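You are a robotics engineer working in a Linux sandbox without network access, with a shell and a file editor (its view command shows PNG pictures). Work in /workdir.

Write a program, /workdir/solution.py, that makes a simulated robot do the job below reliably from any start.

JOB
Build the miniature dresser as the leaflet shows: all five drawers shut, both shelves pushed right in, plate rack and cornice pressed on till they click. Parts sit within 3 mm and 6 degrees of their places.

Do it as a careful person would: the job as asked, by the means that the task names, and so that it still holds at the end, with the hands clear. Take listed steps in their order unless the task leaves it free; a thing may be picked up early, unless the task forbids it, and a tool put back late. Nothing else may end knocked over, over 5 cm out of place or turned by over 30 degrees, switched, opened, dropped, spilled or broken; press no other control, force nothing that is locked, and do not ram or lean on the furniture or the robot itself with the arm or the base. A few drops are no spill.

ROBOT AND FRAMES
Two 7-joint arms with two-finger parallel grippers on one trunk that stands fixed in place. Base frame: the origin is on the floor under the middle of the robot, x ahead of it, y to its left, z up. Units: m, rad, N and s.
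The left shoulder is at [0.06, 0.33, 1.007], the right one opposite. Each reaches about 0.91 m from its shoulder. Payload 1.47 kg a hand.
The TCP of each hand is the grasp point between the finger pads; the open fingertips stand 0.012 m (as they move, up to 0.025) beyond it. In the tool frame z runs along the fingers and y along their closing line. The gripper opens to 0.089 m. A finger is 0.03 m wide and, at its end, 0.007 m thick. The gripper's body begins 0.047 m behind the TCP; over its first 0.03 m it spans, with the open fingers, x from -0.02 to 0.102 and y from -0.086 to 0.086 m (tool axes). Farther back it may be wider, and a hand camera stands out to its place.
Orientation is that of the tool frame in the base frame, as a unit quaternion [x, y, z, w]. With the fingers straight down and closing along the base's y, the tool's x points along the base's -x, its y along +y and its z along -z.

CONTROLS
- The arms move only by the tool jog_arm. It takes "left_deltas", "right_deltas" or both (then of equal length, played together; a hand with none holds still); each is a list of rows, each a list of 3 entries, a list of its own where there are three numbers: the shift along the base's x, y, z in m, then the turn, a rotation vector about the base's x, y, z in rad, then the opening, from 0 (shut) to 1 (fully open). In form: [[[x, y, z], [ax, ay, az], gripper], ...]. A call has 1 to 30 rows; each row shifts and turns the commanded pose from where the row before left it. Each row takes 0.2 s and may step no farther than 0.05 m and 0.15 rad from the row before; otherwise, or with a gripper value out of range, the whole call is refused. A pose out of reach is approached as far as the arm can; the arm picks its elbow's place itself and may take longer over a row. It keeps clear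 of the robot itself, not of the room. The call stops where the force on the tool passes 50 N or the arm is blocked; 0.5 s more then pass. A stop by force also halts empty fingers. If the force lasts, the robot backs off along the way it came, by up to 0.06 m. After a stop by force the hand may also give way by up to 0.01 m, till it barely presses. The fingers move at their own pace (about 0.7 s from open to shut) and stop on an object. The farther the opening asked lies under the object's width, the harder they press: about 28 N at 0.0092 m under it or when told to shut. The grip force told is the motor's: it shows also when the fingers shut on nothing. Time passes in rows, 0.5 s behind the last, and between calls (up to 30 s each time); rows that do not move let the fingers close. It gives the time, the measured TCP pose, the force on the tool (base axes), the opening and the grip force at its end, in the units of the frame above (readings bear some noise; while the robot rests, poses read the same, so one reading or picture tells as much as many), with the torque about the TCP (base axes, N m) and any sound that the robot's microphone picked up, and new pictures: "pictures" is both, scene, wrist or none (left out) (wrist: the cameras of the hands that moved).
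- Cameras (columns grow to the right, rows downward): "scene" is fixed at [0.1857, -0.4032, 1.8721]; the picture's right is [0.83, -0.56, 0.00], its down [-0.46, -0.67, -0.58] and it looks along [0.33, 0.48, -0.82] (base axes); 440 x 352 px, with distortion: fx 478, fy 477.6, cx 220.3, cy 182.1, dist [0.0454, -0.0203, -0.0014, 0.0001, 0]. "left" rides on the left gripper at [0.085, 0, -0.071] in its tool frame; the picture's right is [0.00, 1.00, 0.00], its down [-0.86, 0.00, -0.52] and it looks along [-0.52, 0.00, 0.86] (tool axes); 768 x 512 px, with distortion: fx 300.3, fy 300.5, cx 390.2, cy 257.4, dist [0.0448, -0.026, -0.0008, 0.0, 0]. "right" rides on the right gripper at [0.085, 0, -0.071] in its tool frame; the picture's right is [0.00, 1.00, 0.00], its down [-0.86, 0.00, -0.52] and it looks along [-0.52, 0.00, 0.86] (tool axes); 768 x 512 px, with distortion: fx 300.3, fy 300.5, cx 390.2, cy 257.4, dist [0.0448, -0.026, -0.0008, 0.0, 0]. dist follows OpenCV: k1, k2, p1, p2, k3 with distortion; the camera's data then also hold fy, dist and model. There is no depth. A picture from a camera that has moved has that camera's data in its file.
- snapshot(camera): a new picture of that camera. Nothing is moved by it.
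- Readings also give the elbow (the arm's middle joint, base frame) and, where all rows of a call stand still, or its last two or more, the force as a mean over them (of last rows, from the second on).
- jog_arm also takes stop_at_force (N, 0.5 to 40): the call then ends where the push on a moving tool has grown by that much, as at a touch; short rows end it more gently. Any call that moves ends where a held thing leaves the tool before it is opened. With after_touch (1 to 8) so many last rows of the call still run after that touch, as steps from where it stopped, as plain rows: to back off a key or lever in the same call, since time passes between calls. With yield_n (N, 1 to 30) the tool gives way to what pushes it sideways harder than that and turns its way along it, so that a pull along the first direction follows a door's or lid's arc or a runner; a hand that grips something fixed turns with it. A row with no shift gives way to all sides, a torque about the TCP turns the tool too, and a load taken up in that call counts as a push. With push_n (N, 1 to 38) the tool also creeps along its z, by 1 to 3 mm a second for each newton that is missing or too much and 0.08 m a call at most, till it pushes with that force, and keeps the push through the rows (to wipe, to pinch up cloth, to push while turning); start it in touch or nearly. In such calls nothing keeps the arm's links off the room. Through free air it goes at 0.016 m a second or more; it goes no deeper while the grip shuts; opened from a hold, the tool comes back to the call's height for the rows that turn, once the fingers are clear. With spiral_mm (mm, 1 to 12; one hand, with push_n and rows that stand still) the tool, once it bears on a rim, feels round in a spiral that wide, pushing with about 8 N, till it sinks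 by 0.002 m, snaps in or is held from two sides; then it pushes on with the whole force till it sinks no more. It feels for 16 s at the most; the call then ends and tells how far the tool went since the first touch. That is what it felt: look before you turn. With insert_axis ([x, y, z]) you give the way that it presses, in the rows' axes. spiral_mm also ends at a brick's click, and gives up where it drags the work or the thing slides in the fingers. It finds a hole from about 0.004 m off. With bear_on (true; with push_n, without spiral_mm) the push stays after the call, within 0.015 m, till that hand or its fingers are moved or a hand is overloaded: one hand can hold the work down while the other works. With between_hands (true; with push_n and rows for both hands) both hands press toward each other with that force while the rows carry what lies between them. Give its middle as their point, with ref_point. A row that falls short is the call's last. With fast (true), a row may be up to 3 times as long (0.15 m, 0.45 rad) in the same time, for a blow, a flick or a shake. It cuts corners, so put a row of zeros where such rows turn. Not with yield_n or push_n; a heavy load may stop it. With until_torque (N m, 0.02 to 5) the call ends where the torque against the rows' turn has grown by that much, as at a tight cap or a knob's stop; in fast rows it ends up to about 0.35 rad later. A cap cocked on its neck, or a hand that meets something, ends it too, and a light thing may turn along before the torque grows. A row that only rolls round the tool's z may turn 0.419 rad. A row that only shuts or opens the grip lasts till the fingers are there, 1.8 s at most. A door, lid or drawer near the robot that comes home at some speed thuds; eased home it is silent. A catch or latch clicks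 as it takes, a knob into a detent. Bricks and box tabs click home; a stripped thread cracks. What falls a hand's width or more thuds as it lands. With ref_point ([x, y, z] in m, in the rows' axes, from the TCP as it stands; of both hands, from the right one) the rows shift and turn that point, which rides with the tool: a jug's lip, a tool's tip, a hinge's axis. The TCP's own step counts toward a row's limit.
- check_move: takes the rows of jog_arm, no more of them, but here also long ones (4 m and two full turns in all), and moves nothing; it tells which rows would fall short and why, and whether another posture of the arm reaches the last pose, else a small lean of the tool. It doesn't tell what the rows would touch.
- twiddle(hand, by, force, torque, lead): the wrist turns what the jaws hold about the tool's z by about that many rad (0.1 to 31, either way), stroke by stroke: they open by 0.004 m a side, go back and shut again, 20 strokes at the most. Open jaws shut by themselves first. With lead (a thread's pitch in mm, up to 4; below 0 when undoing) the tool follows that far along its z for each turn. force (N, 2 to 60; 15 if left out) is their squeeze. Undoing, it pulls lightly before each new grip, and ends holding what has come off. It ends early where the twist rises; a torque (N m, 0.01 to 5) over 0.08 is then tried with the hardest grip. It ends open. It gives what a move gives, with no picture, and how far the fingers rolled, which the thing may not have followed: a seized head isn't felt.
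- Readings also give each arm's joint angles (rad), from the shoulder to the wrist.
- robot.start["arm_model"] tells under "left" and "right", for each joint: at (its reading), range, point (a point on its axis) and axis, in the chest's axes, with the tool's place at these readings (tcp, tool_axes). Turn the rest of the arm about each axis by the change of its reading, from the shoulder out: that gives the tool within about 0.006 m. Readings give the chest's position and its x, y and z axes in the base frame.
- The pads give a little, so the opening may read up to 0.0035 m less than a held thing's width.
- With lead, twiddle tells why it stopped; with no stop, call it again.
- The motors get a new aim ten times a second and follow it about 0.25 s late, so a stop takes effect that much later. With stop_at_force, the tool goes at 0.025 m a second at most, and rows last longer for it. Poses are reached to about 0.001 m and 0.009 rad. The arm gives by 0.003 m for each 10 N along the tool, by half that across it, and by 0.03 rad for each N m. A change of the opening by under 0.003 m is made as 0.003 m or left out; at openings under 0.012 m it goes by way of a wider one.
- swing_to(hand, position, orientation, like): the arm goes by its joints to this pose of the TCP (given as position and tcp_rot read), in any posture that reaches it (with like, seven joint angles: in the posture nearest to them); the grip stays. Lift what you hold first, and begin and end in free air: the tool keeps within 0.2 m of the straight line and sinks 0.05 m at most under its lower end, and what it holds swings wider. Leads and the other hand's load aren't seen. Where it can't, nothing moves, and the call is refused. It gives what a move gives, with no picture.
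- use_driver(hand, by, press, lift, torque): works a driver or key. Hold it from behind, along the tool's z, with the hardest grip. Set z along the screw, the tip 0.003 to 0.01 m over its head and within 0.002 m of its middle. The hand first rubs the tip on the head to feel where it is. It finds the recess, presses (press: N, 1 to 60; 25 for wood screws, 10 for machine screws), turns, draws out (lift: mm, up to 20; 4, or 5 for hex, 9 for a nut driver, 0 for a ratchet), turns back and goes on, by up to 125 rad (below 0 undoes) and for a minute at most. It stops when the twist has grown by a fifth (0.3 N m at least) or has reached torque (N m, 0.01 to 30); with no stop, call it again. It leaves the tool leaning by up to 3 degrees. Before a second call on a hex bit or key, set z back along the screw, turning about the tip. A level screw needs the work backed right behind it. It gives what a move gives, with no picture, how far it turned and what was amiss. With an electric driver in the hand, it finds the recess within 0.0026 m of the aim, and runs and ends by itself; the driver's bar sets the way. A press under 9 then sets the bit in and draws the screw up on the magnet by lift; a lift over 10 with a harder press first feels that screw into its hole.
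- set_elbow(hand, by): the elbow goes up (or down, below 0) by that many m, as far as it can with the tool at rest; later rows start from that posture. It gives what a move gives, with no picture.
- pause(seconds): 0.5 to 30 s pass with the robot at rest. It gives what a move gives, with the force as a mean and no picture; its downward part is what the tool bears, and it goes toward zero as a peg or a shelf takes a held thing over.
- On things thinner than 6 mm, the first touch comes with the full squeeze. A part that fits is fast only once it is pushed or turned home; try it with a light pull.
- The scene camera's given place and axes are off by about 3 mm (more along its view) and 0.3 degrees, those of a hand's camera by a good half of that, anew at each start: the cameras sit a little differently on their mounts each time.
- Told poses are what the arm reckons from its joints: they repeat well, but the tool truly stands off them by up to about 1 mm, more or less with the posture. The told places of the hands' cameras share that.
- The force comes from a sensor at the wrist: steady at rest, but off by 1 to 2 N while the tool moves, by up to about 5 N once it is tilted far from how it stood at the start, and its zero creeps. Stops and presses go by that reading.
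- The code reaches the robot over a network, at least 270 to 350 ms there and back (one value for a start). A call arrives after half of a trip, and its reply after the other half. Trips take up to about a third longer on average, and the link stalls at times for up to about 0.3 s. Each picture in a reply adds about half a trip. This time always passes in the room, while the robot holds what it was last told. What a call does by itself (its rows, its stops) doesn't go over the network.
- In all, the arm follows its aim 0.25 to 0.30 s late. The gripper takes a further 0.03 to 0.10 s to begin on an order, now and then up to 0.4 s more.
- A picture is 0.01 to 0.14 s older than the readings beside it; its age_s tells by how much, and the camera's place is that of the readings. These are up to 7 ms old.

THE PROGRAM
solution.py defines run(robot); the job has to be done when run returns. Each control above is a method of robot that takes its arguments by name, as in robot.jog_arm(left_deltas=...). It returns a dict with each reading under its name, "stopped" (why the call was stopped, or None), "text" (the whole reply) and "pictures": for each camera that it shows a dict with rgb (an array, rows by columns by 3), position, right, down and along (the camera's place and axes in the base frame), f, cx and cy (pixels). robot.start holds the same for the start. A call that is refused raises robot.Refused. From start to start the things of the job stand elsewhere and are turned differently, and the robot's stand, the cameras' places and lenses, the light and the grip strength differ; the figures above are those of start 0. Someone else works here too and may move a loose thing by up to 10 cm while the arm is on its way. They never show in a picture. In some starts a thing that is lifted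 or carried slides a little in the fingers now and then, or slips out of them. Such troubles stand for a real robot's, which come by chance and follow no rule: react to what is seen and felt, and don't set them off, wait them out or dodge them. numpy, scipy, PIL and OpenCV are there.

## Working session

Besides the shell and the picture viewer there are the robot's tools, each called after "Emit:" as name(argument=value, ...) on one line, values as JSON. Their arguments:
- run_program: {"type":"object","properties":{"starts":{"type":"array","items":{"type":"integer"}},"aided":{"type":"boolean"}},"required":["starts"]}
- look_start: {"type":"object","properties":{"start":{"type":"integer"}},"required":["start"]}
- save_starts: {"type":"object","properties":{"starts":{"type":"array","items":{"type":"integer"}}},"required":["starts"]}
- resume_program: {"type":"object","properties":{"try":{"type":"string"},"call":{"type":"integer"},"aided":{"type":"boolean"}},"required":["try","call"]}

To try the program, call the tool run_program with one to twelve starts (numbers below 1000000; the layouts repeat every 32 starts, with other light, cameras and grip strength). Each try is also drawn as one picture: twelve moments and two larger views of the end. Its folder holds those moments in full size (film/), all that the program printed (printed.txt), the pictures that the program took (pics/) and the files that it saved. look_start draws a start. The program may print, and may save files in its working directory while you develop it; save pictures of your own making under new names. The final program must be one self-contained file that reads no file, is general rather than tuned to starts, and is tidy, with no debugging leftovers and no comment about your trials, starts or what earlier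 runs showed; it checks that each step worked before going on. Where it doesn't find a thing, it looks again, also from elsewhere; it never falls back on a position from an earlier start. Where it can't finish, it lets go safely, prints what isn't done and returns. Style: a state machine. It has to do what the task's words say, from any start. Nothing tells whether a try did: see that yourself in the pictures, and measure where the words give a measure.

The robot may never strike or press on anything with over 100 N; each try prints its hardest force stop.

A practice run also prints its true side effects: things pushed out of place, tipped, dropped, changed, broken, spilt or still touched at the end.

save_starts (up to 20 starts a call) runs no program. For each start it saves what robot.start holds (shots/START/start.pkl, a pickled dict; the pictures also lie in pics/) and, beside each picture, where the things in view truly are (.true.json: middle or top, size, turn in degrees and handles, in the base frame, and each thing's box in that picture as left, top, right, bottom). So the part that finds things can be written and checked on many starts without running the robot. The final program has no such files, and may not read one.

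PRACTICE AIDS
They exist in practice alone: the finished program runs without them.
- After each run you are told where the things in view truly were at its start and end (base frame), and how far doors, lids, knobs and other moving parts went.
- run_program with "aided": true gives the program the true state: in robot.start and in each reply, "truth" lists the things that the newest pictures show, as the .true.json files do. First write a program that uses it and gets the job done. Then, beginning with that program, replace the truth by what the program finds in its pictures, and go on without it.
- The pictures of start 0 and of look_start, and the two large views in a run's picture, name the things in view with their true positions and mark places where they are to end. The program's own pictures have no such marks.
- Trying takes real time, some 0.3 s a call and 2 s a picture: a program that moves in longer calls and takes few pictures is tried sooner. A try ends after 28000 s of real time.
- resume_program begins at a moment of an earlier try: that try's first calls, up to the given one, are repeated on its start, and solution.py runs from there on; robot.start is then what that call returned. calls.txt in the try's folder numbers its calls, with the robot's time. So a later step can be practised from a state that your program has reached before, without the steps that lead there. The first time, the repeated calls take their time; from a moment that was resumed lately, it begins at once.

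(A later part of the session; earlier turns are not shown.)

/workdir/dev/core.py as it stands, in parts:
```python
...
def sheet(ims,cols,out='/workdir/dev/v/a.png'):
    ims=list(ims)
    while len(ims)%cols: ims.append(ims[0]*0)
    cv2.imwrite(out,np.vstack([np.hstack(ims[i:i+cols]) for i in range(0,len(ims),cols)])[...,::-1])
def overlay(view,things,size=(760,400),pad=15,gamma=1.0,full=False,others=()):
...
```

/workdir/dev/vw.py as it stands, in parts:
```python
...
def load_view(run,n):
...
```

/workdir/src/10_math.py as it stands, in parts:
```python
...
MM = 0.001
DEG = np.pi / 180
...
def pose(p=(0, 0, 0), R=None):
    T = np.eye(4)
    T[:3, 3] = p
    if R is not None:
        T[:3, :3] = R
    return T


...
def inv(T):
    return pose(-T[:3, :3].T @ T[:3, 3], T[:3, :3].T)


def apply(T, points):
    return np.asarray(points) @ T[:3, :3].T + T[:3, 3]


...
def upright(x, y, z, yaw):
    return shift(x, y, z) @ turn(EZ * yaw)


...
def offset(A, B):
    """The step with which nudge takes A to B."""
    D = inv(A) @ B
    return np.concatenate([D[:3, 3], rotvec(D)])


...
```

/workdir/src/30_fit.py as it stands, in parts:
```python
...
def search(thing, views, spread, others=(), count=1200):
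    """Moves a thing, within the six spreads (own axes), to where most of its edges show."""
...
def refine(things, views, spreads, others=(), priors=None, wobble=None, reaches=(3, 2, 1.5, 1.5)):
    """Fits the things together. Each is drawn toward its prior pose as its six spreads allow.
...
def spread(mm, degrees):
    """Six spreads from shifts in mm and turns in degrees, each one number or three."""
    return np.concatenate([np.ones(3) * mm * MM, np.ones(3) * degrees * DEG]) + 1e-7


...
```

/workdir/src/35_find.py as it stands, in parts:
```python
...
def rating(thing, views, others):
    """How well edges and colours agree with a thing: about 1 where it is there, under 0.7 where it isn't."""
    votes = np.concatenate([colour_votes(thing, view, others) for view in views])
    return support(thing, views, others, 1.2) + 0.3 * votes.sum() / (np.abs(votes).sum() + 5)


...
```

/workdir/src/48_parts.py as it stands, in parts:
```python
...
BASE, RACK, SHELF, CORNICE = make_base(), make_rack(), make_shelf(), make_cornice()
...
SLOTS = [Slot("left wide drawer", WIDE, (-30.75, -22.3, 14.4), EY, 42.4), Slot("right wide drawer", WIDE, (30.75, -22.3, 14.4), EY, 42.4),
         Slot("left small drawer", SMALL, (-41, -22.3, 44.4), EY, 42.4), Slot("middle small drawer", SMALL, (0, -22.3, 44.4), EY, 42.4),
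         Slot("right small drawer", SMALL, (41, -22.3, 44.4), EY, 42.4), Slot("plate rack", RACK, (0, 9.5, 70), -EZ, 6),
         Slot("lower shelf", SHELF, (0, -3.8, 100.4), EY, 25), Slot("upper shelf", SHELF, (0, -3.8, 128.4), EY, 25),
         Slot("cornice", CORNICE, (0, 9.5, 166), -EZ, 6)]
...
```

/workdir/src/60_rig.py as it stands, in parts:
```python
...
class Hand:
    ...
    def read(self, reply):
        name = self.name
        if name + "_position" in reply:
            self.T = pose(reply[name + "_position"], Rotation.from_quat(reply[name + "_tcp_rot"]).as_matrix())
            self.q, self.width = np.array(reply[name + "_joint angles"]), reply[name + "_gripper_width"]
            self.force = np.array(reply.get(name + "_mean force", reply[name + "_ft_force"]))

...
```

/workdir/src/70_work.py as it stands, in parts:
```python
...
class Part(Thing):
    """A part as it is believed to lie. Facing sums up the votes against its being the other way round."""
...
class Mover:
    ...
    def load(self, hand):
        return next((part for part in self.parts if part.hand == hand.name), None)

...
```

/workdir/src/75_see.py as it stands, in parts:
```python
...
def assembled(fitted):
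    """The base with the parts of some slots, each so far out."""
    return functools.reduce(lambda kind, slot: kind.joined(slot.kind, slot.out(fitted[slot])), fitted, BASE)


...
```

```bash
cd /workdir; grep -v "^DELIVER\|^FETCH" /tmp/s1.txt /tmp/s2.txt | cut -c1-170; grep -c "no free way" /tmp/s1.txt /tmp/s2.txt; ls runs/017_start0 | head -5; ls runs/017_start0/* | head -8
```

```text
/tmp/s1.txt:    lose shelf
/tmp/s1.txt:    lose shelf
/tmp/s1.txt:    lose shelf
/tmp/s1.txt:    lose shelf
/tmp/s1.txt:    lose shelf
/tmp/s1.txt:    lose shelf
/tmp/s1.txt:    lose shelf
/tmp/s1.txt:    lose shelf
/tmp/s1.txt:    lose shelf
/tmp/s1.txt:    lose shelf
/tmp/s1.txt:    lose shelf
/tmp/s1.txt:    lose shelf
/tmp/s1.txt:    lose shelf
/tmp/s1.txt:    lose shelf
/tmp/s1.txt:    lose shelf
/tmp/s1.txt:    lose shelf
/tmp/s1.txt:    lose shelf
/tmp/s1.txt:    lose shelf
/tmp/s1.txt:    lose shelf
/tmp/s1.txt:    lose shelf
/tmp/s1.txt:    lose shelf
/tmp/s1.txt:    lose shelf
/tmp/s1.txt:    lose shelf
/tmp/s1.txt:    lose shelf
/tmp/s1.txt:    lose shelf
/tmp/s1.txt:    lose shelf
/tmp/s1.txt:    lose shelf
/tmp/s1.txt:    lose shelf
/tmp/s1.txt:    lose shelf
/tmp/s1.txt:    lose shelf
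/tmp/s1.txt:    lose shelf
/tmp/s1.txt:    lose shelf
/tmp/s1.txt:    lose shelf
/tmp/s1.txt:    lose shelf
/tmp/s1.txt:    lose shelf
/tmp/s1.txt:    lose shelf
/tmp/s1.txt:    lose shelf
/tmp/s1.txt:    lose shelf
/tmp/s1.txt:    lose shelf
/tmp/s1.txt:    lose shelf
/tmp/s1.txt:    lose shelf
/tmp/s1.txt:    lose shelf
/tmp/s1.txt:    lose shelf
/tmp/s1.txt:    lose shelf
/tmp/s1.txt:    lose shelf
/tmp/s1.txt:Not done: upper shelf, cornice
/tmp/s1.txt:1 7 cpu 851 t 832 wi>L co>L ba>L wiL wiL smL smL smL plL shR+ DUMP shR+ DUMP sh? sh? sh? sh? sh? sh? sh? sh? sh? sh? sh? sh? sh? sh? sh? sh? sh? sh? sh? sh? s
/tmp/s1.txt:The dresser is built.
/tmp/s1.txt:3 9 cpu 268 t 774 ba>L wiL wi>L wiL sm>L smL smL smL plL shR+ shR+ coL
/tmp/s1.txt:The dresser is built.
/tmp/s1.txt:5 9 cpu 452 t 760 wi>L ba>L wiL wiL smL smL smL plR+ shR+ shR+ coL
/tmp/s1.txt:The dresser is built.
/tmp/s1.txt:7 9 cpu 175 t 730 ba>L wiL wiL smL smL smL plR shR+ shR+ coL
/tmp/s1.txt:    lose shelf
/tmp/s1.txt:    lose shelf
/tmp/s1.txt:    lose shelf
/tmp/s1.txt:    lose shelf
/tmp/s1.txt:    lose shelf
/tmp/s1.txt:    lose shelf
/tmp/s1.txt:    lose shelf
/tmp/s1.txt:    lose shelf
/tmp/s1.txt:    lose shelf
/tmp/s1.txt:    lose shelf
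/tmp/s1.txt:    lose shelf
/tmp/s1.txt:    lose shelf
/tmp/s1.txt:    lose shelf
/tmp/s1.txt:    lose shelf
/tmp/s1.txt:    lose shelf
/tmp/s1.txt:    lose shelf
/tmp/s1.txt:    lose shelf
/tmp/s1.txt:    lose shelf
/tmp/s1.txt:    lose shelf
/tmp/s1.txt:    lose shelf
/tmp/s1.txt:    lose shelf
/tmp/s1.txt:    lose shelf
/tmp/s1.txt:    lose shelf
/tmp/s1.txt:    lose shelf
/tmp/s1.txt:    lose shelf
/tmp/s1.txt:    lose shelf
/tmp/s1.txt:    lose shelf
/tmp/s1.txt:The dresser is built.
/tmp/s1.txt:9 9 cpu 728 t 945 wi>L ba>L wiL wiL sm>L sm>L sm>R sm>R smL smL smL plL shR+ DUMP sh? shR+ DUMP sh? sh? sh? sh? sh? sh? sh? shR sh? sh? sh? sh? sh? sh? sh? sh
/tmp/s1.txt:The dresser is built.
/tmp/s1.txt:11 9 cpu 279 t 823 sm>L ba>L wiL ba>L wiL wiL smL smL smL plR+ shR+ shR+ coL
/tmp/s1.txt:    lose shelf
/tmp/s1.txt:    lose shelf
/tmp/s1.txt:    lose shelf
/tmp/s1.txt:    lose shelf
/tmp/s1.txt:    lose shelf
/tmp/s1.txt:    lose shelf
/tmp/s1.txt:    lose shelf
/tmp/s1.txt:    lose shelf
/tmp/s1.txt:    lose shelf
/tmp/s1.txt:    lose shelf
/tmp/s1.txt:    lose shelf
/tmp/s1.txt:    lose shelf
/tmp/s1.txt:    lose shelf
/tmp/s1.txt:The dresser is built.
/tmp/s1.txt:13 9 cpu 302 t 861 wi>L co>R+ ba>L wiL wiL smL sm>L smL smL plR shR+ DUMP sh? shR+ sh? sh? sh? sh? sh? sh? sh? sh? sh? sh? sh? sh? shL coL+
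/tmp/s1.txt:The dresser is built.
/tmp/s1.txt:15 9 cpu 264 t 759 sm>L ba>R wiL wiL smL smL smL plR+ shR+ shR+ coL
/tmp/s1.txt:    lose small drawer
/tmp/s1.txt:    lose small drawer
/tmp/s1.txt:    lose small drawer
/tmp/s1.txt:    lose small drawer
/tmp/s1.txt:    lose small drawer
/tmp/s1.txt:    lose small drawer
/tmp/s1.txt:    lose small drawer
/tmp/s1.txt:    lose small drawer
/tmp/s1.txt:    lose small drawer
/tmp/s1.txt:    lose small drawer
/tmp/s1.txt:    lose small drawer
/tmp/s1.txt:    lose small drawer
/tmp/s1.txt:    lose small drawer
/tmp/s1.txt:    lose small drawer
/tmp/s1.txt:    lose small drawer
/tmp/s1.txt:    lose small drawer
/tmp/s1.txt:    lose small drawer
/tmp/s1.txt:    lose small drawer
/tmp/s1.txt:    lose small drawer
/tmp/s1.txt:    lose small drawer
/tmp/s1.txt:    lose small drawer
/tmp/s1.txt:    lose small drawer
/tmp/s1.txt:    lose small drawer
/tmp/s1.txt:    lose small drawer
/tmp/s1.txt:    lose small drawer
/tmp/s1.txt:    lose small drawer
/tmp/s1.txt:    lose small drawer
/tmp/s1.txt:    lose small drawer
/tmp/s1.txt:    lose small drawer
/tmp/s1.txt:    lose small drawer
/tmp/s1.txt:Not done: right small drawer, plate rack, lower shelf, upper shelf, cornice
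/tmp/s1.txt:17 4 cpu 33 t 330 ba>L wiL wiL smL smL sm? sm? sm? sm? sm? sm? sm? sm? sm? sm? sm? sm? sm? sm? sm? sm? sm? sm? sm? sm? sm? sm? sm? sm? sm? sm? sm? sm? sm? sm?
/tmp/s1.txt:The dresser is built.
/tmp/s1.txt:19 9 cpu 126 t 804 sm>L wi>L ba>L wiL wiL smL smL smL plL shR+ shR+ coR
/tmp/s1.txt:The dresser is built.
/tmp/s1.txt:21 9 cpu 96 t 790 co>L ba>L wiL wiL sm>L smL smL smL plL shR+ shR+ coL coL
/tmp/s1.txt:The dresser is built.
/tmp/s1.txt:23 9 cpu 167 t 752 sm>L wi>L ba>R wiL wiL NOBRACE smL smL smL plR shR+ shR+ coR
/tmp/s1.txt:    lose shelf
/tmp/s1.txt:    lose shelf
/tmp/s1.txt:    lose shelf
/tmp/s1.txt:The dresser is built.
/tmp/s1.txt:25 9 cpu 177 t 839 co>L ba>L wiL wiL smL smL smL plR+ shR+ shR+ DUMP sh? sh? shR+ coL
/tmp/s1.txt:The dresser is built.
/tmp/s1.txt:27 9 cpu 98 t 814 ba>L wiL ba>L wiL wiL smL smL sm>L smL plL shR+ shR+ coL coL
/tmp/s1.txt:    lose shelf
/tmp/s1.txt:    lose shelf
/tmp/s1.txt:    lose shelf
/tmp/s1.txt:    lose shelf
/tmp/s1.txt:    lose shelf
/tmp/s1.txt:    lose shelf
/tmp/s1.txt:    lose shelf
/tmp/s1.txt:    lose shelf
/tmp/s1.txt:    lose shelf
/tmp/s1.txt:    lose shelf
/tmp/s1.txt:    lose shelf
/tmp/s1.txt:    lose shelf
/tmp/s1.txt:    lose shelf
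/tmp/s1.txt:    lose shelf
/tmp/s1.txt:    lose shelf
/tmp/s1.txt:    lose shelf
/tmp/s1.txt:    lose shelf
/tmp/s1.txt:    lose shelf
/tmp/s1.txt:    lose shelf
/tmp/s1.txt:    lose shelf
/tmp/s1.txt:    lose shelf
/tmp/s1.txt:    lose shelf
/tmp/s1.txt:    lose shelf
/tmp/s1.txt:    lose shelf
/tmp/s1.txt:    lose shelf
/tmp/s1.txt:    lose shelf
/tmp/s1.txt:    lose shelf
/tmp/s1.txt:The dresser is built.
/tmp/s1.txt:29 9 cpu 162 t 851 ba>R wiL ba>R wi>L wiL wiL smL smL smL plR shR+ DUMP shR+ DUMP sh? sh? sh? sh? sh? sh? sh? sh? sh? sh? sh? sh? sh? sh? shL sh? sh? sh? sh? 
/tmp/s2.txt:    lose shelf
/tmp/s2.txt:    lose shelf
/tmp/s2.txt:    lose shelf
/tmp/s2.txt:    lose shelf
/tmp/s2.txt:    lose shelf
/tmp/s2.txt:    lose shelf
/tmp/s2.txt:    lose shelf
/tmp/s2.txt:    lose shelf
/tmp/s2.txt:    lose shelf
/tmp/s2.txt:    lose shelf
/tmp/s2.txt:    lose shelf
/tmp/s2.txt:    lose shelf
/tmp/s2.txt:    lose shelf
/tmp/s2.txt:    lose shelf
/tmp/s2.txt:    lose shelf
/tmp/s2.txt:    lose shelf
/tmp/s2.txt:The dresser is built.
/tmp/s2.txt:2 9 cpu 366 t 783 wi>R ba>L wiL wiL smL smL smL plR shR+ shR+ DUMP sh? sh? sh? sh? sh? sh? sh? sh? sh? sh? sh? sh? sh? sh? sh? shL coL
/tmp/s2.txt:The dresser is built.
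/tmp/s2.txt:4 9 cpu 473 t 765 ba>L wiL wiL smL smL smL plR shR+ shR+ coR
/tmp/s2.txt:The dresser is built.
/tmp/s2.txt:6 9 cpu 315 t 736 ba>L wiL wiL smL smL smL plR+ shR+ shR+ coL
/tmp/s2.txt:    lose plate rack
/tmp/s2.txt:    lose shelf
/tmp/s2.txt:    lose shelf
/tmp/s2.txt:    lose shelf
/tmp/s2.txt:    lose shelf
/tmp/s2.txt:    lose shelf
/tmp/s2.txt:    lose shelf
/tmp/s2.txt:    lose shelf
/tmp/s2.txt:    lose shelf
/tmp/s2.txt:The dresser is built.
/tmp/s2.txt:8 9 cpu 924 t 854 co>L ba>L wiL wi>L wiL smL smL smL plR+ DUMP plL shR+ DUMP shR+ sh? sh? sh? sh? sh? sh? sh? shL coL
/tmp/s2.txt:The dresser is built.
/tmp/s2.txt:10 9 cpu 324 t 824 ba>L wiL ba>L wiL wiL smL smL sm>L smL plR shR+ shR+ coL
/tmp/s2.txt:    lose shelf
/tmp/s2.txt:    lose shelf
/tmp/s2.txt:    lose shelf
/tmp/s2.txt:    lose shelf
/tmp/s2.txt:    lose shelf
/tmp/s2.txt:    lose shelf
/tmp/s2.txt:    lose shelf
/tmp/s2.txt:    lose shelf
/tmp/s2.txt:    lose shelf
/tmp/s2.txt:    lose shelf
/tmp/s2.txt:    lose shelf
/tmp/s2.txt:    lose shelf
/tmp/s2.txt:    lose shelf
/tmp/s2.txt:    lose shelf
/tmp/s2.txt:    lose shelf
/tmp/s2.txt:    lose shelf
/tmp/s2.txt:    lose shelf
/tmp/s2.txt:    lose shelf
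/tmp/s2.txt:    lose shelf
/tmp/s2.txt:The dresser is built.
/tmp/s2.txt:12 9 cpu 412 t 786 ba>R wiL wiL smL smL smL plR shR+ DUMP shR+ sh? sh? sh? sh? sh? sh? sh? sh? sh? sh? sh? sh? sh? sh? sh? sh? sh? sh? shL coL
/tmp/s2.txt:The dresser is built.
/tmp/s2.txt:14 9 cpu 211 t 736 co? wi>L ba>L wiL wiL smL smL smL plL shR+ shR+ coL
/tmp/s2.txt:    lose shelf
/tmp/s2.txt:    lose shelf
/tmp/s2.txt:    lose shelf
/tmp/s2.txt:    lose shelf
/tmp/s2.txt:    lose shelf
/tmp/s2.txt:    lose shelf
/tmp/s2.txt:    lose shelf
/tmp/s2.txt:    lose shelf
/tmp/s2.txt:    lose shelf
/tmp/s2.txt:    lose shelf
/tmp/s2.txt:    lose shelf
/tmp/s2.txt:    lose shelf
/tmp/s2.txt:    lose shelf
/tmp/s2.txt:    lose shelf
/tmp/s2.txt:    lose shelf
/tmp/s2.txt:    lose shelf
/tmp/s2.txt:    lose shelf
/tmp/s2.txt:    lose shelf
/tmp/s2.txt:    lose shelf
/tmp/s2.txt:    lose shelf
/tmp/s2.txt:    lose shelf
/tmp/s2.txt:    lose shelf
/tmp/s2.txt:    lose shelf
/tmp/s2.txt:    lose shelf
/tmp/s2.txt:    lose shelf
/tmp/s2.txt:    lose shelf
/tmp/s2.txt:    lose shelf
/tmp/s2.txt:    lose shelf
/tmp/s2.txt:    lose shelf
/tmp/s2.txt:The dresser is built.
/tmp/s2.txt:16 9 cpu 416 t 951 wi>L ba>L wiL wiL sm>L smL sm>L smL smL plR shR+ DUMP sh? shR+ DUMP sh? sh? sh? sh? sh? sh? sh? sh? sh? sh? sh? sh? sh? sh? sh? sh? sh? co>
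/tmp/s2.txt:    lose shelf
/tmp/s2.txt:    lose shelf
/tmp/s2.txt:    lose shelf
/tmp/s2.txt:The dresser is built.
/tmp/s2.txt:18 9 cpu 108 t 789 ba>L wiL wiL smL smL smL plR shR+ shR+ DUMP sh? sh? sh? co>L shR+ coL
/tmp/s2.txt:The dresser is built.
/tmp/s2.txt:20 9 cpu 124 t 708 ba>L wiL wiL smL smL smL plR shR+ shR+ coL
/tmp/s2.txt:    lose small drawer
/tmp/s2.txt:    lose small drawer
/tmp/s2.txt:    lose small drawer
/tmp/s2.txt:    lose small drawer
/tmp/s2.txt:    lose small drawer
/tmp/s2.txt:    lose small drawer
/tmp/s2.txt:    lose small drawer
/tmp/s2.txt:    lose small drawer
/tmp/s2.txt:    lose small drawer
/tmp/s2.txt:    lose small drawer
/tmp/s2.txt:    lose small drawer
/tmp/s2.txt:    lose small drawer
/tmp/s2.txt:    lose small drawer
/tmp/s2.txt:    lose small drawer
/tmp/s2.txt:    lose small drawer
/tmp/s2.txt:    lose small drawer
/tmp/s2.txt:    lose small drawer
/tmp/s2.txt:    lose small drawer
/tmp/s2.txt:    lose small drawer
/tmp/s2.txt:    lose small drawer
/tmp/s2.txt:    lose small drawer
/tmp/s2.txt:    lose small drawer
/tmp/s2.txt:    lose small drawer
/tmp/s2.txt:    lose small drawer
/tmp/s2.txt:    lose small drawer
/tmp/s2.txt:    lose small drawer
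/tmp/s2.txt:    lose small drawer
/tmp/s2.txt:    lose small drawer
/tmp/s2.txt:    lose small drawer
/tmp/s2.txt:    lose small drawer
/tmp/s2.txt:Not done: right small drawer, plate rack, lower shelf, upper shelf, cornice
/tmp/s2.txt:22 4 cpu 105 t 457 co>L ba>L wi>L ba>L wiL wiL sm>L smL smL sm? sm? sm? sm? sm? sm? sm? sm? sm? sm? sm? sm? sm? sm? sm? sm? sm? sm? sm? sm? sm? sm? sm? sm? sm
/tmp/s2.txt:    lose shelf
/tmp/s2.txt:    lose shelf
/tmp/s2.txt:    lose shelf
/tmp/s2.txt:    lose shelf
/tmp/s2.txt:    lose shelf
/tmp/s2.txt:    lose shelf
/tmp/s2.txt:    lose shelf
/tmp/s2.txt:    lose shelf
/tmp/s2.txt:    lose shelf
/tmp/s2.txt:    lose shelf
/tmp/s2.txt:    lose shelf
/tmp/s2.txt:    lose shelf
/tmp/s2.txt:    lose shelf
/tmp/s2.txt:    lose shelf
/tmp/s2.txt:    lose shelf
/tmp/s2.txt:    lose shelf
/tmp/s2.txt:    lose shelf
/tmp/s2.txt:    lose shelf
/tmp/s2.txt:    lose shelf
/tmp/s2.txt:The dresser is built.
/tmp/s2.txt:24 9 cpu 182 t 870 co>R+ ba>L wiL wiL smL smL smL plL shR+ shR+ shR+ DUMP shR+ sh? sh? sh? sh? sh? sh? sh? sh? sh? sh? sh? sh? sh? sh? sh? sh? sh? sh? shL coL
/tmp/s2.txt:The dresser is built.
/tmp/s2.txt:26 9 cpu 83 t 725 ba>L wiL wiL smL smL smL plL shR+ shR+ shR+ coR
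/tmp/s2.txt:    lose shelf
/tmp/s2.txt:    lose shelf
/tmp/s2.txt:    lose shelf
/tmp/s2.txt:The dresser is built.
/tmp/s2.txt:28 9 cpu 119 t 811 wi>L ba>L wiL wiL NOBRACE smL smL smL plR shR+ shR+ DUMP sh? sh? sh? co>L shR+ coL
/tmp/s1.txt:34
/tmp/s2.txt:37
calls.txt
film
film.png
log.txt
pics
runs/017_start0/calls.txt
runs/017_start0/film.png
runs/017_start0/log.txt
runs/017_start0/printed.txt
runs/017_start0/s0017.pkl
runs/017_start0/s0026.pkl
runs/017_start0/s0033.pkl
runs/017_start0/s0043.pkl
```

```bash
cd /workdir; L=$(find runs/017_start0 -name log.txt); echo $L; grep -n "cornice call" $L | head -3; awk '/cornice call/{f=1} f' $L | cut -c1-190 | head -75
```

```text
runs/017_start0/log.txt
502:FETCH cornice call 564 t=None cpu 328
508:PLAN cornice call 571 t=None cpu 335
509:FETCH cornice call 571 t=None cpu 335
FETCH cornice call 564 t=None cpu 328
    move cornice l c2.8 pick 1,34,4.19,0 g[-1. -3. 32.] o50 slot left 0 o50
    track v136 cornice   [-0.7 0.2 -0.0|0.0 0.0 -0.2] r1.25
    facing cornice 52 -> 52 
    track v137 cornice   [0.1 0.4 -0.6|-0.1 0.0 -0.0] r1.17
    facing cornice 52 -> 211 
PLAN cornice call 571 t=None cpu 335
FETCH cornice call 571 t=None cpu 335
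    move cornice l c2.5 pick 1,34,4.19,3.14 g[-1. -3. 32.] o50 slot left 0 o50
    track v138 cornice   [0.6 -0.2 -0.2|-0.0 -0.0 0.0] r1.25
    facing cornice 211 -> 211 
    closed 33.9 (34.0..34.0) [-0.94 -0.7  -0.22]
    track v139 cornice left  [-0.7 -0.1 -0.3|-0.1 0.0 0.0] r1.15
    facing cornice 211 -> 211 
DELIVER cornice call 580 t=None cpu 340
    move cornice l c0.8 pick - g[ 0. -3. 32.] o44 slot left 0 o50
    track v140 cornice left  [0.3 -0.0 -0.0|-0.1 -0.1 0.0] r1.16
    facing cornice 211 -> 211 
    track v140 base   [1.4 0.1 -0.2|-0.1 -0.1 -0.5] r1.01
    measure v140 [-1.4 -0.1 52.1|0.1 0.0 0.4] left 52.1 aside 1.5 ang 0.4 dresser [1.3 0.1 -0.3|-0.1 -0.1 -0.5]
    track v141 cornice left  [-0.0 0.1 -0.0|0.0 0.0 -0.1] r1.16
    facing cornice 211 -> 211 
    track v141 base   [-0.4 -0.3 -0.3|-0.1 0.1 -0.1] r1.13
    track v142 base   [-0.5 1.4 -0.7|0.7 0.1 0.6] r0.97
    track v142 cornice left  [-0.4 0.9 1.6|-0.2 -0.1 -0.1] r0.88
    facing cornice 211 -> 282 
    measure v142 [-0.7 1.6 13.5|-0.0 0.1 -0.0] left 13.6 aside 1.8 ang 0.1 dresser [-0.6 -0.2 -0.3|-0.1 0.2 -0.2]
    track v143 cornice left  [0.2 -1.0 -1.8|0.1 -0.2 0.2] r1.15
    facing cornice 282 -> 281 
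    track v143 base   [-0.2 -0.2 -0.2|0.0 -0.1 0.0] r1.16
    track v144 base   [-0.3 1.6 -0.5|0.7 0.2 0.7] r0.97
    track v144 cornice left  [-0.7 0.7 1.5|-0.1 -0.1 -0.1] r0.87
    facing cornice 281 -> 353 
    measure v144 [-0.7 0.3 11.3|-0.1 -0.1 0.1] left 11.4 aside 0.8 ang 0.2 dresser [0.3 -0.2 -0.5|0.0 -0.4 0.2]
    touch 6 False moved 4.9 short 2.5 [-1.3 -0.3  2.1]
    track v145 cornice left  [1.1 -0.6 -1.2|0.3 0.3 -0.1] r1.16
    facing cornice 353 -> 353 
    track v145 base   [0.1 -0.1 -0.2|0.0 0.1 0.0] r1.18
    track v146 base   [-1.0 1.7 -0.2|0.6 0.4 0.5] r0.96
    track v146 cornice left  [-0.7 0.5 1.3|-0.1 -0.3 -0.0] r0.88
    facing cornice 353 -> 360 
    measure v146 [-0.8 0.5 3.0|-0.0 -0.1 0.1] left 3.1 aside 1.0 ang 0.1 dresser [0.3 -0.2 -0.3|0.0 -0.0 0.2]
    lead_in True [[-1.3, -0.3, 2.1], [0.4, -0.1, 0.9]]
    call 598 jog_arm   ['heard: snap'] {'heard': 'snap'} [([-0.9, -0.7, 19.6], 33.9), ([0.3, -0.1, 1.0], 88.8)]
    bear 28 left calls 8 df [ 2.  -2.5 21.2] moved [ -0.52   0.11 -16.07] aim [ -4.34   4.03 -20.7 ]
    relax left 1 [-0.4 -0.7  1.8]
CHECK cornice call 606 t=1374.1 cpu 361
    track v147 base   [-0.1 0.8 -0.4|0.3 -0.1 -0.0] r0.94
    gauge v147 cornice 1.9
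SEAT cornice call 610 t=None cpu 365
    tips left c1.0 [-0.26 -0.   -0.97] [ -7.85   6.5  193.7 ]
    track v148 base   [-0.9 -0.9 -1.4|-0.4 0.1 -0.3] r1.17
    closed 33.9 (34.0..34.0) [-0.91 -0.74 -0.53]
    bear 28 left calls 6 df [-2.39  1.24 26.83] moved [-0.1 -0.3 -1.7] aim [ -4.56   1.7  -26.62]
    bear 10 left calls 3 df [ 6.7 -2.2 -1.7] moved [ -1.1  -0.2 -17.4] aim [ -7.21   3.15 -26.82]
    relax left 1 [-0.9 -0.8 -1. ]
CHECK cornice call 628 t=1418.8 cpu 367
    track v149 base   [0.5 2.0 -0.6|0.2 -0.1 0.1] r0.91
    gauge v149 cornice 3.1
SEAT cornice call 631 t=None cpu 370
    tips left c1.0 [-0.26 -0.   -0.97] [ -7.85   6.5  194.86]
    track v150 base   [0.3 3.2 -0.9|1.1 -0.4 -0.2] r1.23 TRUTH off 5mm yaw 0 tilt 1
    closed 33.9 (34.0..34.0) [-0.52 -1.08 -0.73]
    bear 28 left calls 8 df [-1.48 -0.82 25.13] moved [-0.1  0.  -6.1] aim [ -4.84   2.94 -25.53]
    bear 10 left calls 3 df [ 5.3 -1.3  0.6] moved [ -1.4   0.5 -16. ] aim [ -7.11   3.81 -26.47]
    relax left 1 [ 0.  -1.  -0.2]
CHECK cornice call 651 t=1461.3 cpu 372
    track v151 base   [1.5 -1.5 -0.4|-0.2 0.0 -0.5] r0.94 TRUTH off 5mm yaw -0 tilt 1
    gauge v151 cornice 3.3
SEAT cornice call 654 t=None cpu 376
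    tips left c0.9 [-0.26 -0.   -0.97] [ -7.85   6.5  195.13]
    track v152 base   [-1.3 3.8 0.3|1.3 -0.1 0.1] r1.21 TRUTH off 7mm yaw -0 tilt 2
    closed 33.9 (34.0..34.0) [-0.62 -0.89 -0.47]
    bear 28 left calls 8 df [ 0.12  0.39 25.27] moved [-0.3  0.2 -5.9] aim [ -5.48   1.09 -25.75]
    bear 10 left calls 3 df [ 3.1 -2.4 -0.3] moved [ -2.2   0.1 -16.7] aim [ -6.04   3.55 -25.99]
```

```bash
cd /workdir; for s in 3 5; do echo == $s; grep -E "gauge|bear (28|10)|snap" runs/017_start$s/log.txt | cut -c1-140 | sed 's/^ *//' | tr '\n' ';' | sed 's/gauge //g'; echo; done; python3 dev/vw.py 17/0 147 149 151 153
```

```text
== 3
v20 left wide drawer -0.2;v38 right wide drawer -0.1;v52 left small drawer 0.3;v66 middle small drawer -0.2;v120 right small drawer -0.1;bear 28 left calls 5 df [-0.4  1.  26.1] moved [-0.33  0.92 -3.22] aim [ -5.91  -2.4  -20.72];bear 10 left calls 3 df [-0.3 -1.6  9.9] moved [-0.8  0.1 -9.3] aim [ -8.22  -1.04 -27.15];v128 plate rack 2.0;call 511 jog_arm   ['heard: snap'] {'heard': 'snap'} [([3.8, -3.5, 21.2], 28.0), ([-0.1, 0.1, 0.2], 88.7)];bear 28 left calls 8 df [ 1.2  -0.18 25.86] moved [-0.3  0.4 -7.3] aim [ -2.6   -0.65 -20.1 ];v130 plate rack 1.2;v144 lower shelf 0.5;v158 upper shelf 5.8;v161 upper shelf 0.2;call 686 jog_arm   ['heard: snap'] {'heard': 'snap'} [([1.6, -0.4, 21.4], 34.0), ([-0.2, -0.7, 0.0], 88.7)];bear 28 left calls 8 df [ 0.8 -0.7 26. ] moved [-0.69  0.11 -9.07] aim [ -3.7    3.38 -23.98];v171 cornice 1.3;v172 left wide drawer 0.8;v172 right wide drawer 0.9;v172 left small drawer 1.7;v172 middle small drawer -0.0;v172 right small drawer -0.1;v172 lower shelf 0.7;v172 upper shelf 0.8;v173 left small drawer 1.8;v174 plate rack -0.2;v175 cornice None;v176 cornice 1.0;
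== 5
v39 left wide drawer -0.0;v52 right wide drawer -0.0;v61 left small drawer 0.4;v72 middle small drawer 0.0;v81 right small drawer 0.9;call 382 jog_arm   ['heard: snap'] {'heard': 'snap'} [([-1.1, 1.2, 24.6], 28.0), ([-1.1, 1.2, 0.4], 88.3)];bear 28 left calls 8 df [ 0.9  0.5 25.7] moved [-0.16  0.36 -5.01] aim [ -5.85   2.26 -23.36];v92 plate rack 1.0;v104 lower shelf 0.5;v118 upper shelf 6.0;v121 upper shelf -0.0;call 556 jog_arm   ['heard: snap'] {'heard': 'snap'} [([0.3, 0.1, 19.7], 34.0), ([-0.8, 1.2, -0.1], 88.8)];bear 28 left calls 8 df [-1.1 -0.6 26. ] moved [ -0.55   0.24 -10.18] aim [ -5.49   4.18 -25.43];v131 cornice 1.5;bear 28 left calls 5 df [-2.19  0.52 26.77] moved [-0.1  0.  -0.8] aim [ -4.76   2.44 -24.03];bear 10 left calls 4 df [ 4.3 -2.3 -1.9] moved [ -1.    0.7 -17.2] aim [ -6.57   3.01 -22.78];v133 cornice None;v134 cornice 1.8;bear 28 left calls 5 df [-1.37 -0.05 26.65] moved [-0.3  0.2 -0.5] aim [ -4.86   1.28 -24.15];bear 10 left calls 3 df [ 3.6 -1.2 -2.1] moved [ -1.    0.7 -14.8] aim [ -6.51   1.7  -23.54];v136 cornice None;v137 cornice 0.6;v138 left wide drawer 0.5;v138 right wide drawer 0.3;v138 left small drawer 0.3;v138 middle small drawer 0.3;v138 right small drawer -0.1;v138 lower shelf 3.1;v138 upper shelf 3.2;v139 plate rack -0.2;v139 lower shelf 2.4;v139 upper shelf 5.2;v140 lower shelf 2.6;v143 lower shelf 1.3;v143 upper shelf 5.6;v144 upper shelf 3.6;v147 upper shelf 0.5;v148 cornice 1.3;
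```

View /workdir/dev/v/a.png

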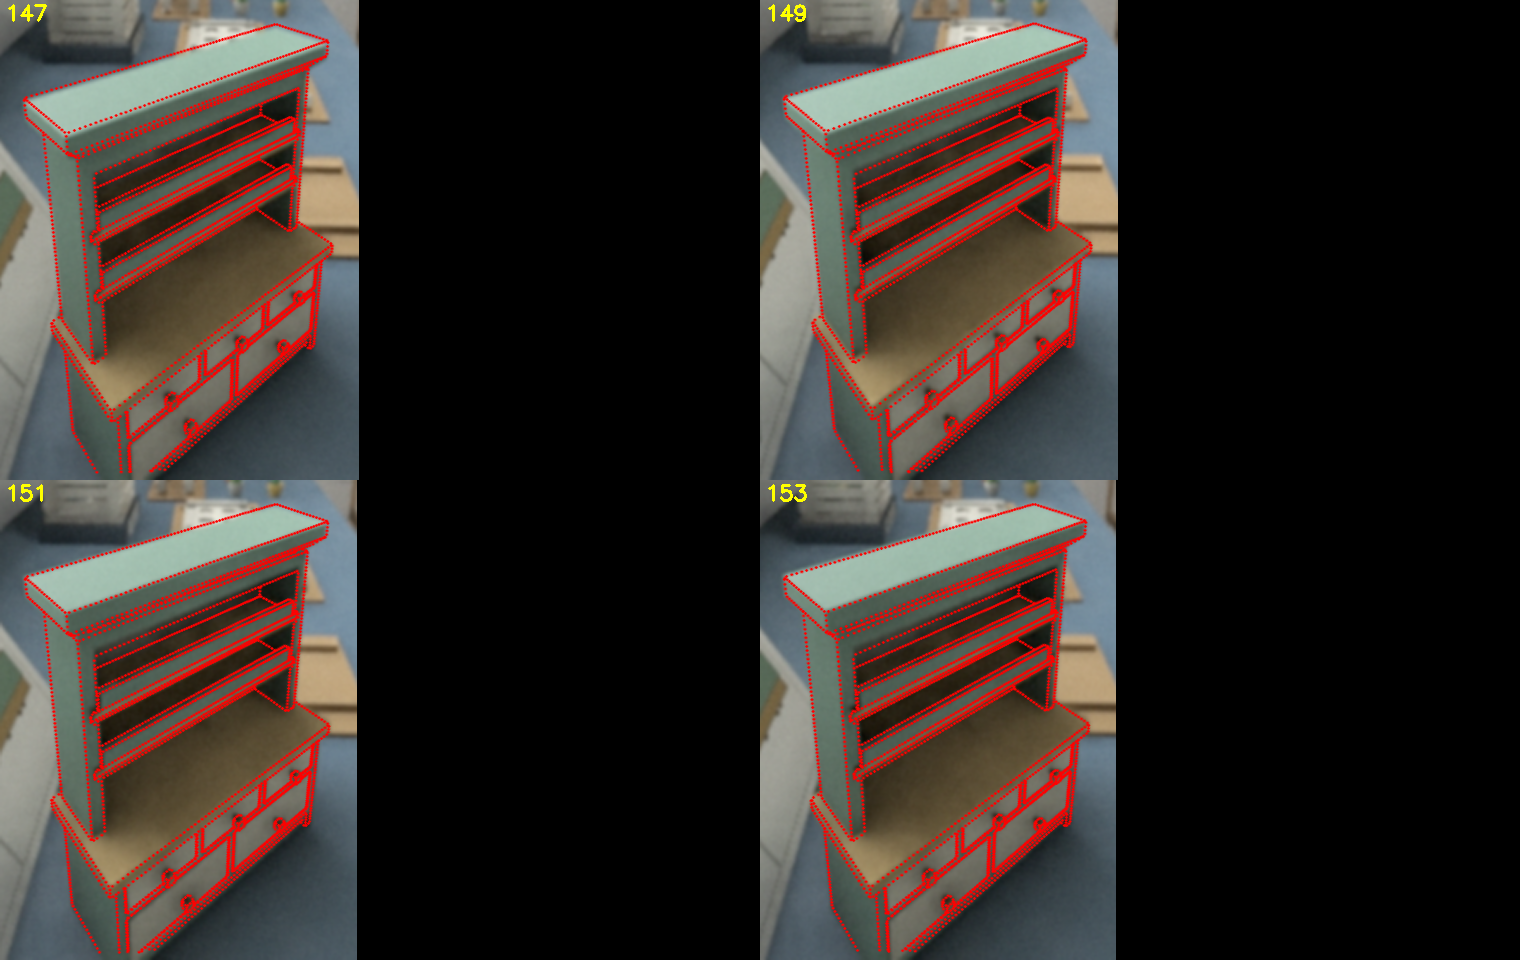

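```bash
cd /workdir; cat dev/vw.py; cat dev/core.py; python3 - <<'E'
import pickle,sys
exec(open('/workdir/dev/core.py').read())
for r,n in (('017_start0',147),('017_start0',153),('017_start5',148),('017_start3',176)):
    d=pickle.load(open(f'runs/{r}/v{n:03d}.pkl','rb'))
    for t in d['state']['truth']:
        if t['name'] in('dresser base','plate rack','dresser cornice','dresser shelf'): print(r,n,{k:v for k,v in t.items() if k not in('box',)})
    print()
E
```

```text
# vw.py RUN n1 n2 ... [-f full] [-n no overlay] [-k kind substring] : sheet of traced views with the believed parts drawn in
exec(open('/workdir/dev/core.py').read())
KINDS={k.name:k for k in KIT}
def load_view(run,n):
    d=pickle.load(open(glob.glob('/workdir/runs/%03d_start%s'%(int(run.split('/')[0]),(run+'/*').split('/')[1]))[0]+f'/v{int(n):03d}.pkl','rb'))
    pic=dict(d['pic']); pic['rgb']=cv2.imdecode(pic['jpg'],1)
    v=View(pic,d['camera'],d['tools'],Blocks(d['screens'])); v.table=d['table']; v.n=int(n)
    st=d['state']; parts=[]
    for nm,T,hand,pi,fa,tw in st['parts']:
        p=Part(KINDS[nm],T); p.hand,p.pinched,p.facing,p.twin=hand,pi,fa,tw
        if p.kind is BASE:
            p.kind=assembled({SLOTS[i]:o for i,o in (st['fitted'] if 'fitted' in st else dict.fromkeys(st['filled'],0)).items()}); p.shape=p.kind.shape
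        parts.append(p)
    return v,parts,st
if __name__=='__main__':
    a=sys.argv[1:]; full='-f' in a; raw='-n' in a; kind=a[a.index('-k')+1].split(',') if '-k' in a else None
    ns=[x for x in a[1:] if x.isdigit()]; ims=[]
    size=(760,480) if len(ns)<=4 else (506,330)
    for n in ns:
        v,parts,st=load_view(a[0],n)
        sel=[p for p in parts if not kind or any(k in p.kind.name or k==p.hand for k in kind)]
        sel=[p for p in sel if len(Trace(p,v,[],50).uv)]
        if raw or not sel:
            im=cv2.resize(np.clip(v.image,0,255).astype(np.uint8),size)[::-1,::-1].copy()
        else: im=overlay(v,sel,size,full=full,others=[p for p in parts if p not in sel],gamma=0.8)
        cv2.putText(im,n,(5,20),0,0.7,(255,255,0),2); ims.append(im)
    sheet(ims,1 if len(ns)==1 else 2 if len(ns)<=4 else 3)
import pickle,glob,sys,time,json
for _f in sorted(glob.glob('/workdir/src/[1-9]*.py')): exec(compile(open(_f).read(),_f,'exec'))
np.set_printoptions(precision=4,suppress=True,linewidth=170)
def cam_of(p): return pose(p['position'],Rotation.from_matrix(np.column_stack([p['right'],p['down'],p['along']])).as_matrix())
def sheet(ims,cols,out='/workdir/dev/v/a.png'):
    ims=list(ims)
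    while len(ims)%cols: ims.append(ims[0]*0)
    cv2.imwrite(out,np.vstack([np.hstack(ims[i:i+cols]) for i in range(0,len(ims),cols)])[...,::-1])
def overlay(view,things,size=(760,400),pad=15,gamma=1.0,full=False,others=()):
    U=[Trace(t,view,[o for o in [*things,*others] if o is not t],5000).uv for t in things]
    U=np.vstack(U); H,W=view.image.shape[:2]
    if full or len(U)==0: lo,hi=np.array([0,0]),np.array([W,H])
    else: lo=np.clip(U.min(0)-pad,0,[W-8,H-8]).astype(int); hi=np.clip(U.max(0)+pad,8,[W,H]).astype(int)
    sc=min(size[0]/(hi[0]-lo[0]),size[1]/(hi[1]-lo[1]))
    im=(255*(np.clip(view.image,0,255)/255)**gamma).astype(np.uint8)
    im=cv2.resize(im[lo[1]:hi[1],lo[0]:hi[0]],None,fx=sc,fy=sc,interpolation=cv2.INTER_CUBIC)
    for u in (U-lo+0.5)*sc-0.5: cv2.circle(im,(int(u[0]*16),int(u[1]*16)),13,(255,0,0),-1,cv2.LINE_AA,4)
    im=np.ascontiguousarray(im[::-1,::-1])
    o=np.zeros((size[1],size[0],3),np.uint8); o[:im.shape[0],:im.shape[1]]=im[:size[1],:size[0]]
    return o
017_start0 147 {'name': 'dresser base', 'centre': [0.699, 0.089, 0.765], 'size': [0.136, 0.051, 0.07], 'yaw': -139.0, 'tilt': 0, 'foot_top_z': [0.73, 0.8]}
017_start0 147 {'name': 'dresser shelf', 'centre': [0.703, 0.084, 0.864], 'size': [0.121, 0.024, 0.011], 'yaw': -139.0, 'tilt': 0, 'foot_top_z': [0.858, 0.869]}
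017_start0 147 {'name': 'dresser shelf', 'centre': [0.704, 0.083, 0.836], 'size': [0.121, 0.024, 0.011], 'yaw': -139.0, 'tilt': 0, 'foot_top_z': [0.83, 0.841]}
017_start0 147 {'name': 'plate rack', 'centre': [0.705, 0.082, 0.845], 'size': [0.128, 0.028, 0.102], 'yaw': -139.0, 'tilt': 0, 'foot_top_z': [0.794, 0.896]}
017_start0 147 {'name': 'dresser cornice', 'centre': [0.703, 0.084, 0.9], 'size': [0.14, 0.034, 0.019], 'yaw': -139.0, 'tilt': 0, 'foot_top_z': [0.89, 0.909]}

017_start0 153 {'name': 'dresser base', 'centre': [0.699, 0.089, 0.765], 'size': [0.136, 0.051, 0.07], 'yaw': -139.0, 'tilt': 0, 'foot_top_z': [0.73, 0.8]}
017_start0 153 {'name': 'dresser shelf', 'centre': [0.703, 0.085, 0.864], 'size': [0.121, 0.024, 0.011], 'yaw': -139.0, 'tilt': 0, 'foot_top_z': [0.858, 0.869]}
017_start0 153 {'name': 'dresser shelf', 'centre': [0.704, 0.084, 0.836], 'size': [0.121, 0.024, 0.011], 'yaw': -139.0, 'tilt': 0, 'foot_top_z': [0.83, 0.841]}
017_start0 153 {'name': 'plate rack', 'centre': [0.705, 0.082, 0.845], 'size': [0.128, 0.028, 0.102], 'yaw': -139.0, 'tilt': 0, 'foot_top_z': [0.794, 0.896]}
017_start0 153 {'name': 'dresser cornice', 'centre': [0.703, 0.084, 0.9], 'size': [0.14, 0.034, 0.019], 'yaw': -139.0, 'tilt': 0, 'foot_top_z': [0.89, 0.909]}

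017_start5 148 {'name': 'dresser base', 'centre': [0.644, 0.052, 0.765], 'size': [0.136, 0.051, 0.07], 'yaw': -124.0, 'tilt': 0, 'foot_top_z': [0.73, 0.8]}
017_start5 148 {'name': 'dresser shelf', 'centre': [0.651, 0.048, 0.864], 'size': [0.121, 0.024, 0.011], 'yaw': -124.0, 'tilt': 0, 'foot_top_z': [0.858, 0.869]}
017_start5 148 {'name': 'dresser shelf', 'centre': [0.651, 0.048, 0.836], 'size': [0.121, 0.024, 0.011], 'yaw': -124.0, 'tilt': 0, 'foot_top_z': [0.83, 0.841]}
017_start5 148 {'name': 'plate rack', 'centre': [0.652, 0.047, 0.845], 'size': [0.128, 0.028, 0.102], 'yaw': -124.0, 'tilt': 0, 'foot_top_z': [0.794, 0.896]}
017_start5 148 {'name': 'dresser cornice', 'centre': [0.65, 0.049, 0.9], 'size': [0.14, 0.034, 0.019], 'yaw': -124.0, 'tilt': 0, 'foot_top_z': [0.89, 0.909]}

017_start3 176 {'name': 'dresser base', 'centre': [0.666, 0.08, 0.765], 'size': [0.136, 0.051, 0.07], 'yaw': -104.0, 'tilt': 0, 'foot_top_z': [0.73, 0.8]}
017_start3 176 {'name': 'dresser shelf', 'centre': [0.674, 0.079, 0.836], 'size': [0.121, 0.024, 0.011], 'yaw': -104.0, 'tilt': 0, 'foot_top_z': [0.83, 0.841]}
017_start3 176 {'name': 'dresser shelf', 'centre': [0.674, 0.078, 0.864], 'size': [0.121, 0.024, 0.011], 'yaw': -104.0, 'tilt': 0, 'foot_top_z': [0.858, 0.869]}
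017_start3 176 {'name': 'plate rack', 'centre': [0.675, 0.078, 0.845], 'size': [0.128, 0.028, 0.102], 'yaw': -104.0, 'tilt': 0, 'foot_top_z': [0.794, 0.896]}
017_start3 176 {'name': 'dresser cornice', 'centre': [0.672, 0.078, 0.9], 'size': [0.14, 0.034, 0.019], 'yaw': -104.0, 'tilt': 0, 'foot_top_z': [0.89, 0.909]}
```

```bash
cd /workdir; cat > dev/t_g.py <<'E'
exec(open('/workdir/dev/vw.py').read().split("if __name__")[0])
def true_base(st):
    t=[t for t in st['truth'] if t['name']=='dresser base'][0]
    T=upright(*t['centre'],t['yaw']*DEG); return T@pose(-BASE.shape.centre)
def dd(A,B): o=offset(A,B); return np.round(np.r_[o[:3]/MM,o[3:]/DEG],1)
if __name__=='__main__':
  ims=[]
  for run,n in (('17/0',147),('17/0',149),('17/5',133),('17/3',175),('17/5',138),('17/5',139)):
    v,parts,st=load_view(run,n); T=true_base(st)
    k=assembled(dict.fromkeys(SLOTS,0.0)); p=Part(k,T)
    r0=rating(p,[v],[])
    search(p,[v],spread((3,3,2),(0.5,0.5,1)),[],3000); refine([p],[v],[spread(2,1)])
    print(run,n,'r true %.2f fit %.2f'%(r0,rating(p,[v],[])),dd(T,p.T),'believed',dd(T,[q for q in parts if q.plain is BASE][0].T), 'cam',apply(inv(T),v.camera[:3,3])*1000//1)
    ims.append(overlay(v,[p],(506,560),gamma=0.8))
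  sheet(ims,3)
E
python3 dev/t_g.py
```

```text
17/0 147 r true 0.87 fit 0.93 [ 1.1  1.1 -0.3  0.3 -0.1  0.5] believed [ 1.   1.  -0.2  0.3 -0.1  0.5] cam [-133. -155.  266.]
17/0 149 r true 0.86 fit 0.89 [ 0.5  0.9 -0.1  0.2 -0.1  0.4] believed [ 0.7  0.8 -2.2  0.1 -0.1  0.3] cam [-133. -155.  264.]
17/5 133 r true 0.76 fit 0.82 [ 1.4 -0.7  1.3  0.  -0.1  0.2] believed [ 0.7  0.3 -0.4  0.4  0.1  0.3] cam [ 135. -152.  266.]
17/3 175 r true 0.86 fit 0.92 [0.3 0.8 0.1 0.3 0.1 0.2] believed [0.3 0.7 0.2 0.4 0.1 0.2] cam [-134. -155.  266.]
17/5 138 r true 0.96 fit 1.05 [-0.6 -0.8 -0.3 -0.  -0.   0.3] believed [-0.6 -0.8 -0.3 -0.  -0.   0.3] cam [-142. -135.  104.]
17/5 139 r true 0.82 fit 0.95 [-0.6 -1.2 -0.3 -0.3  0.   0.3] believed [-0.6 -1.2 -0.3 -0.3  0.   0.3] cam [-131. -148.  209.]
```

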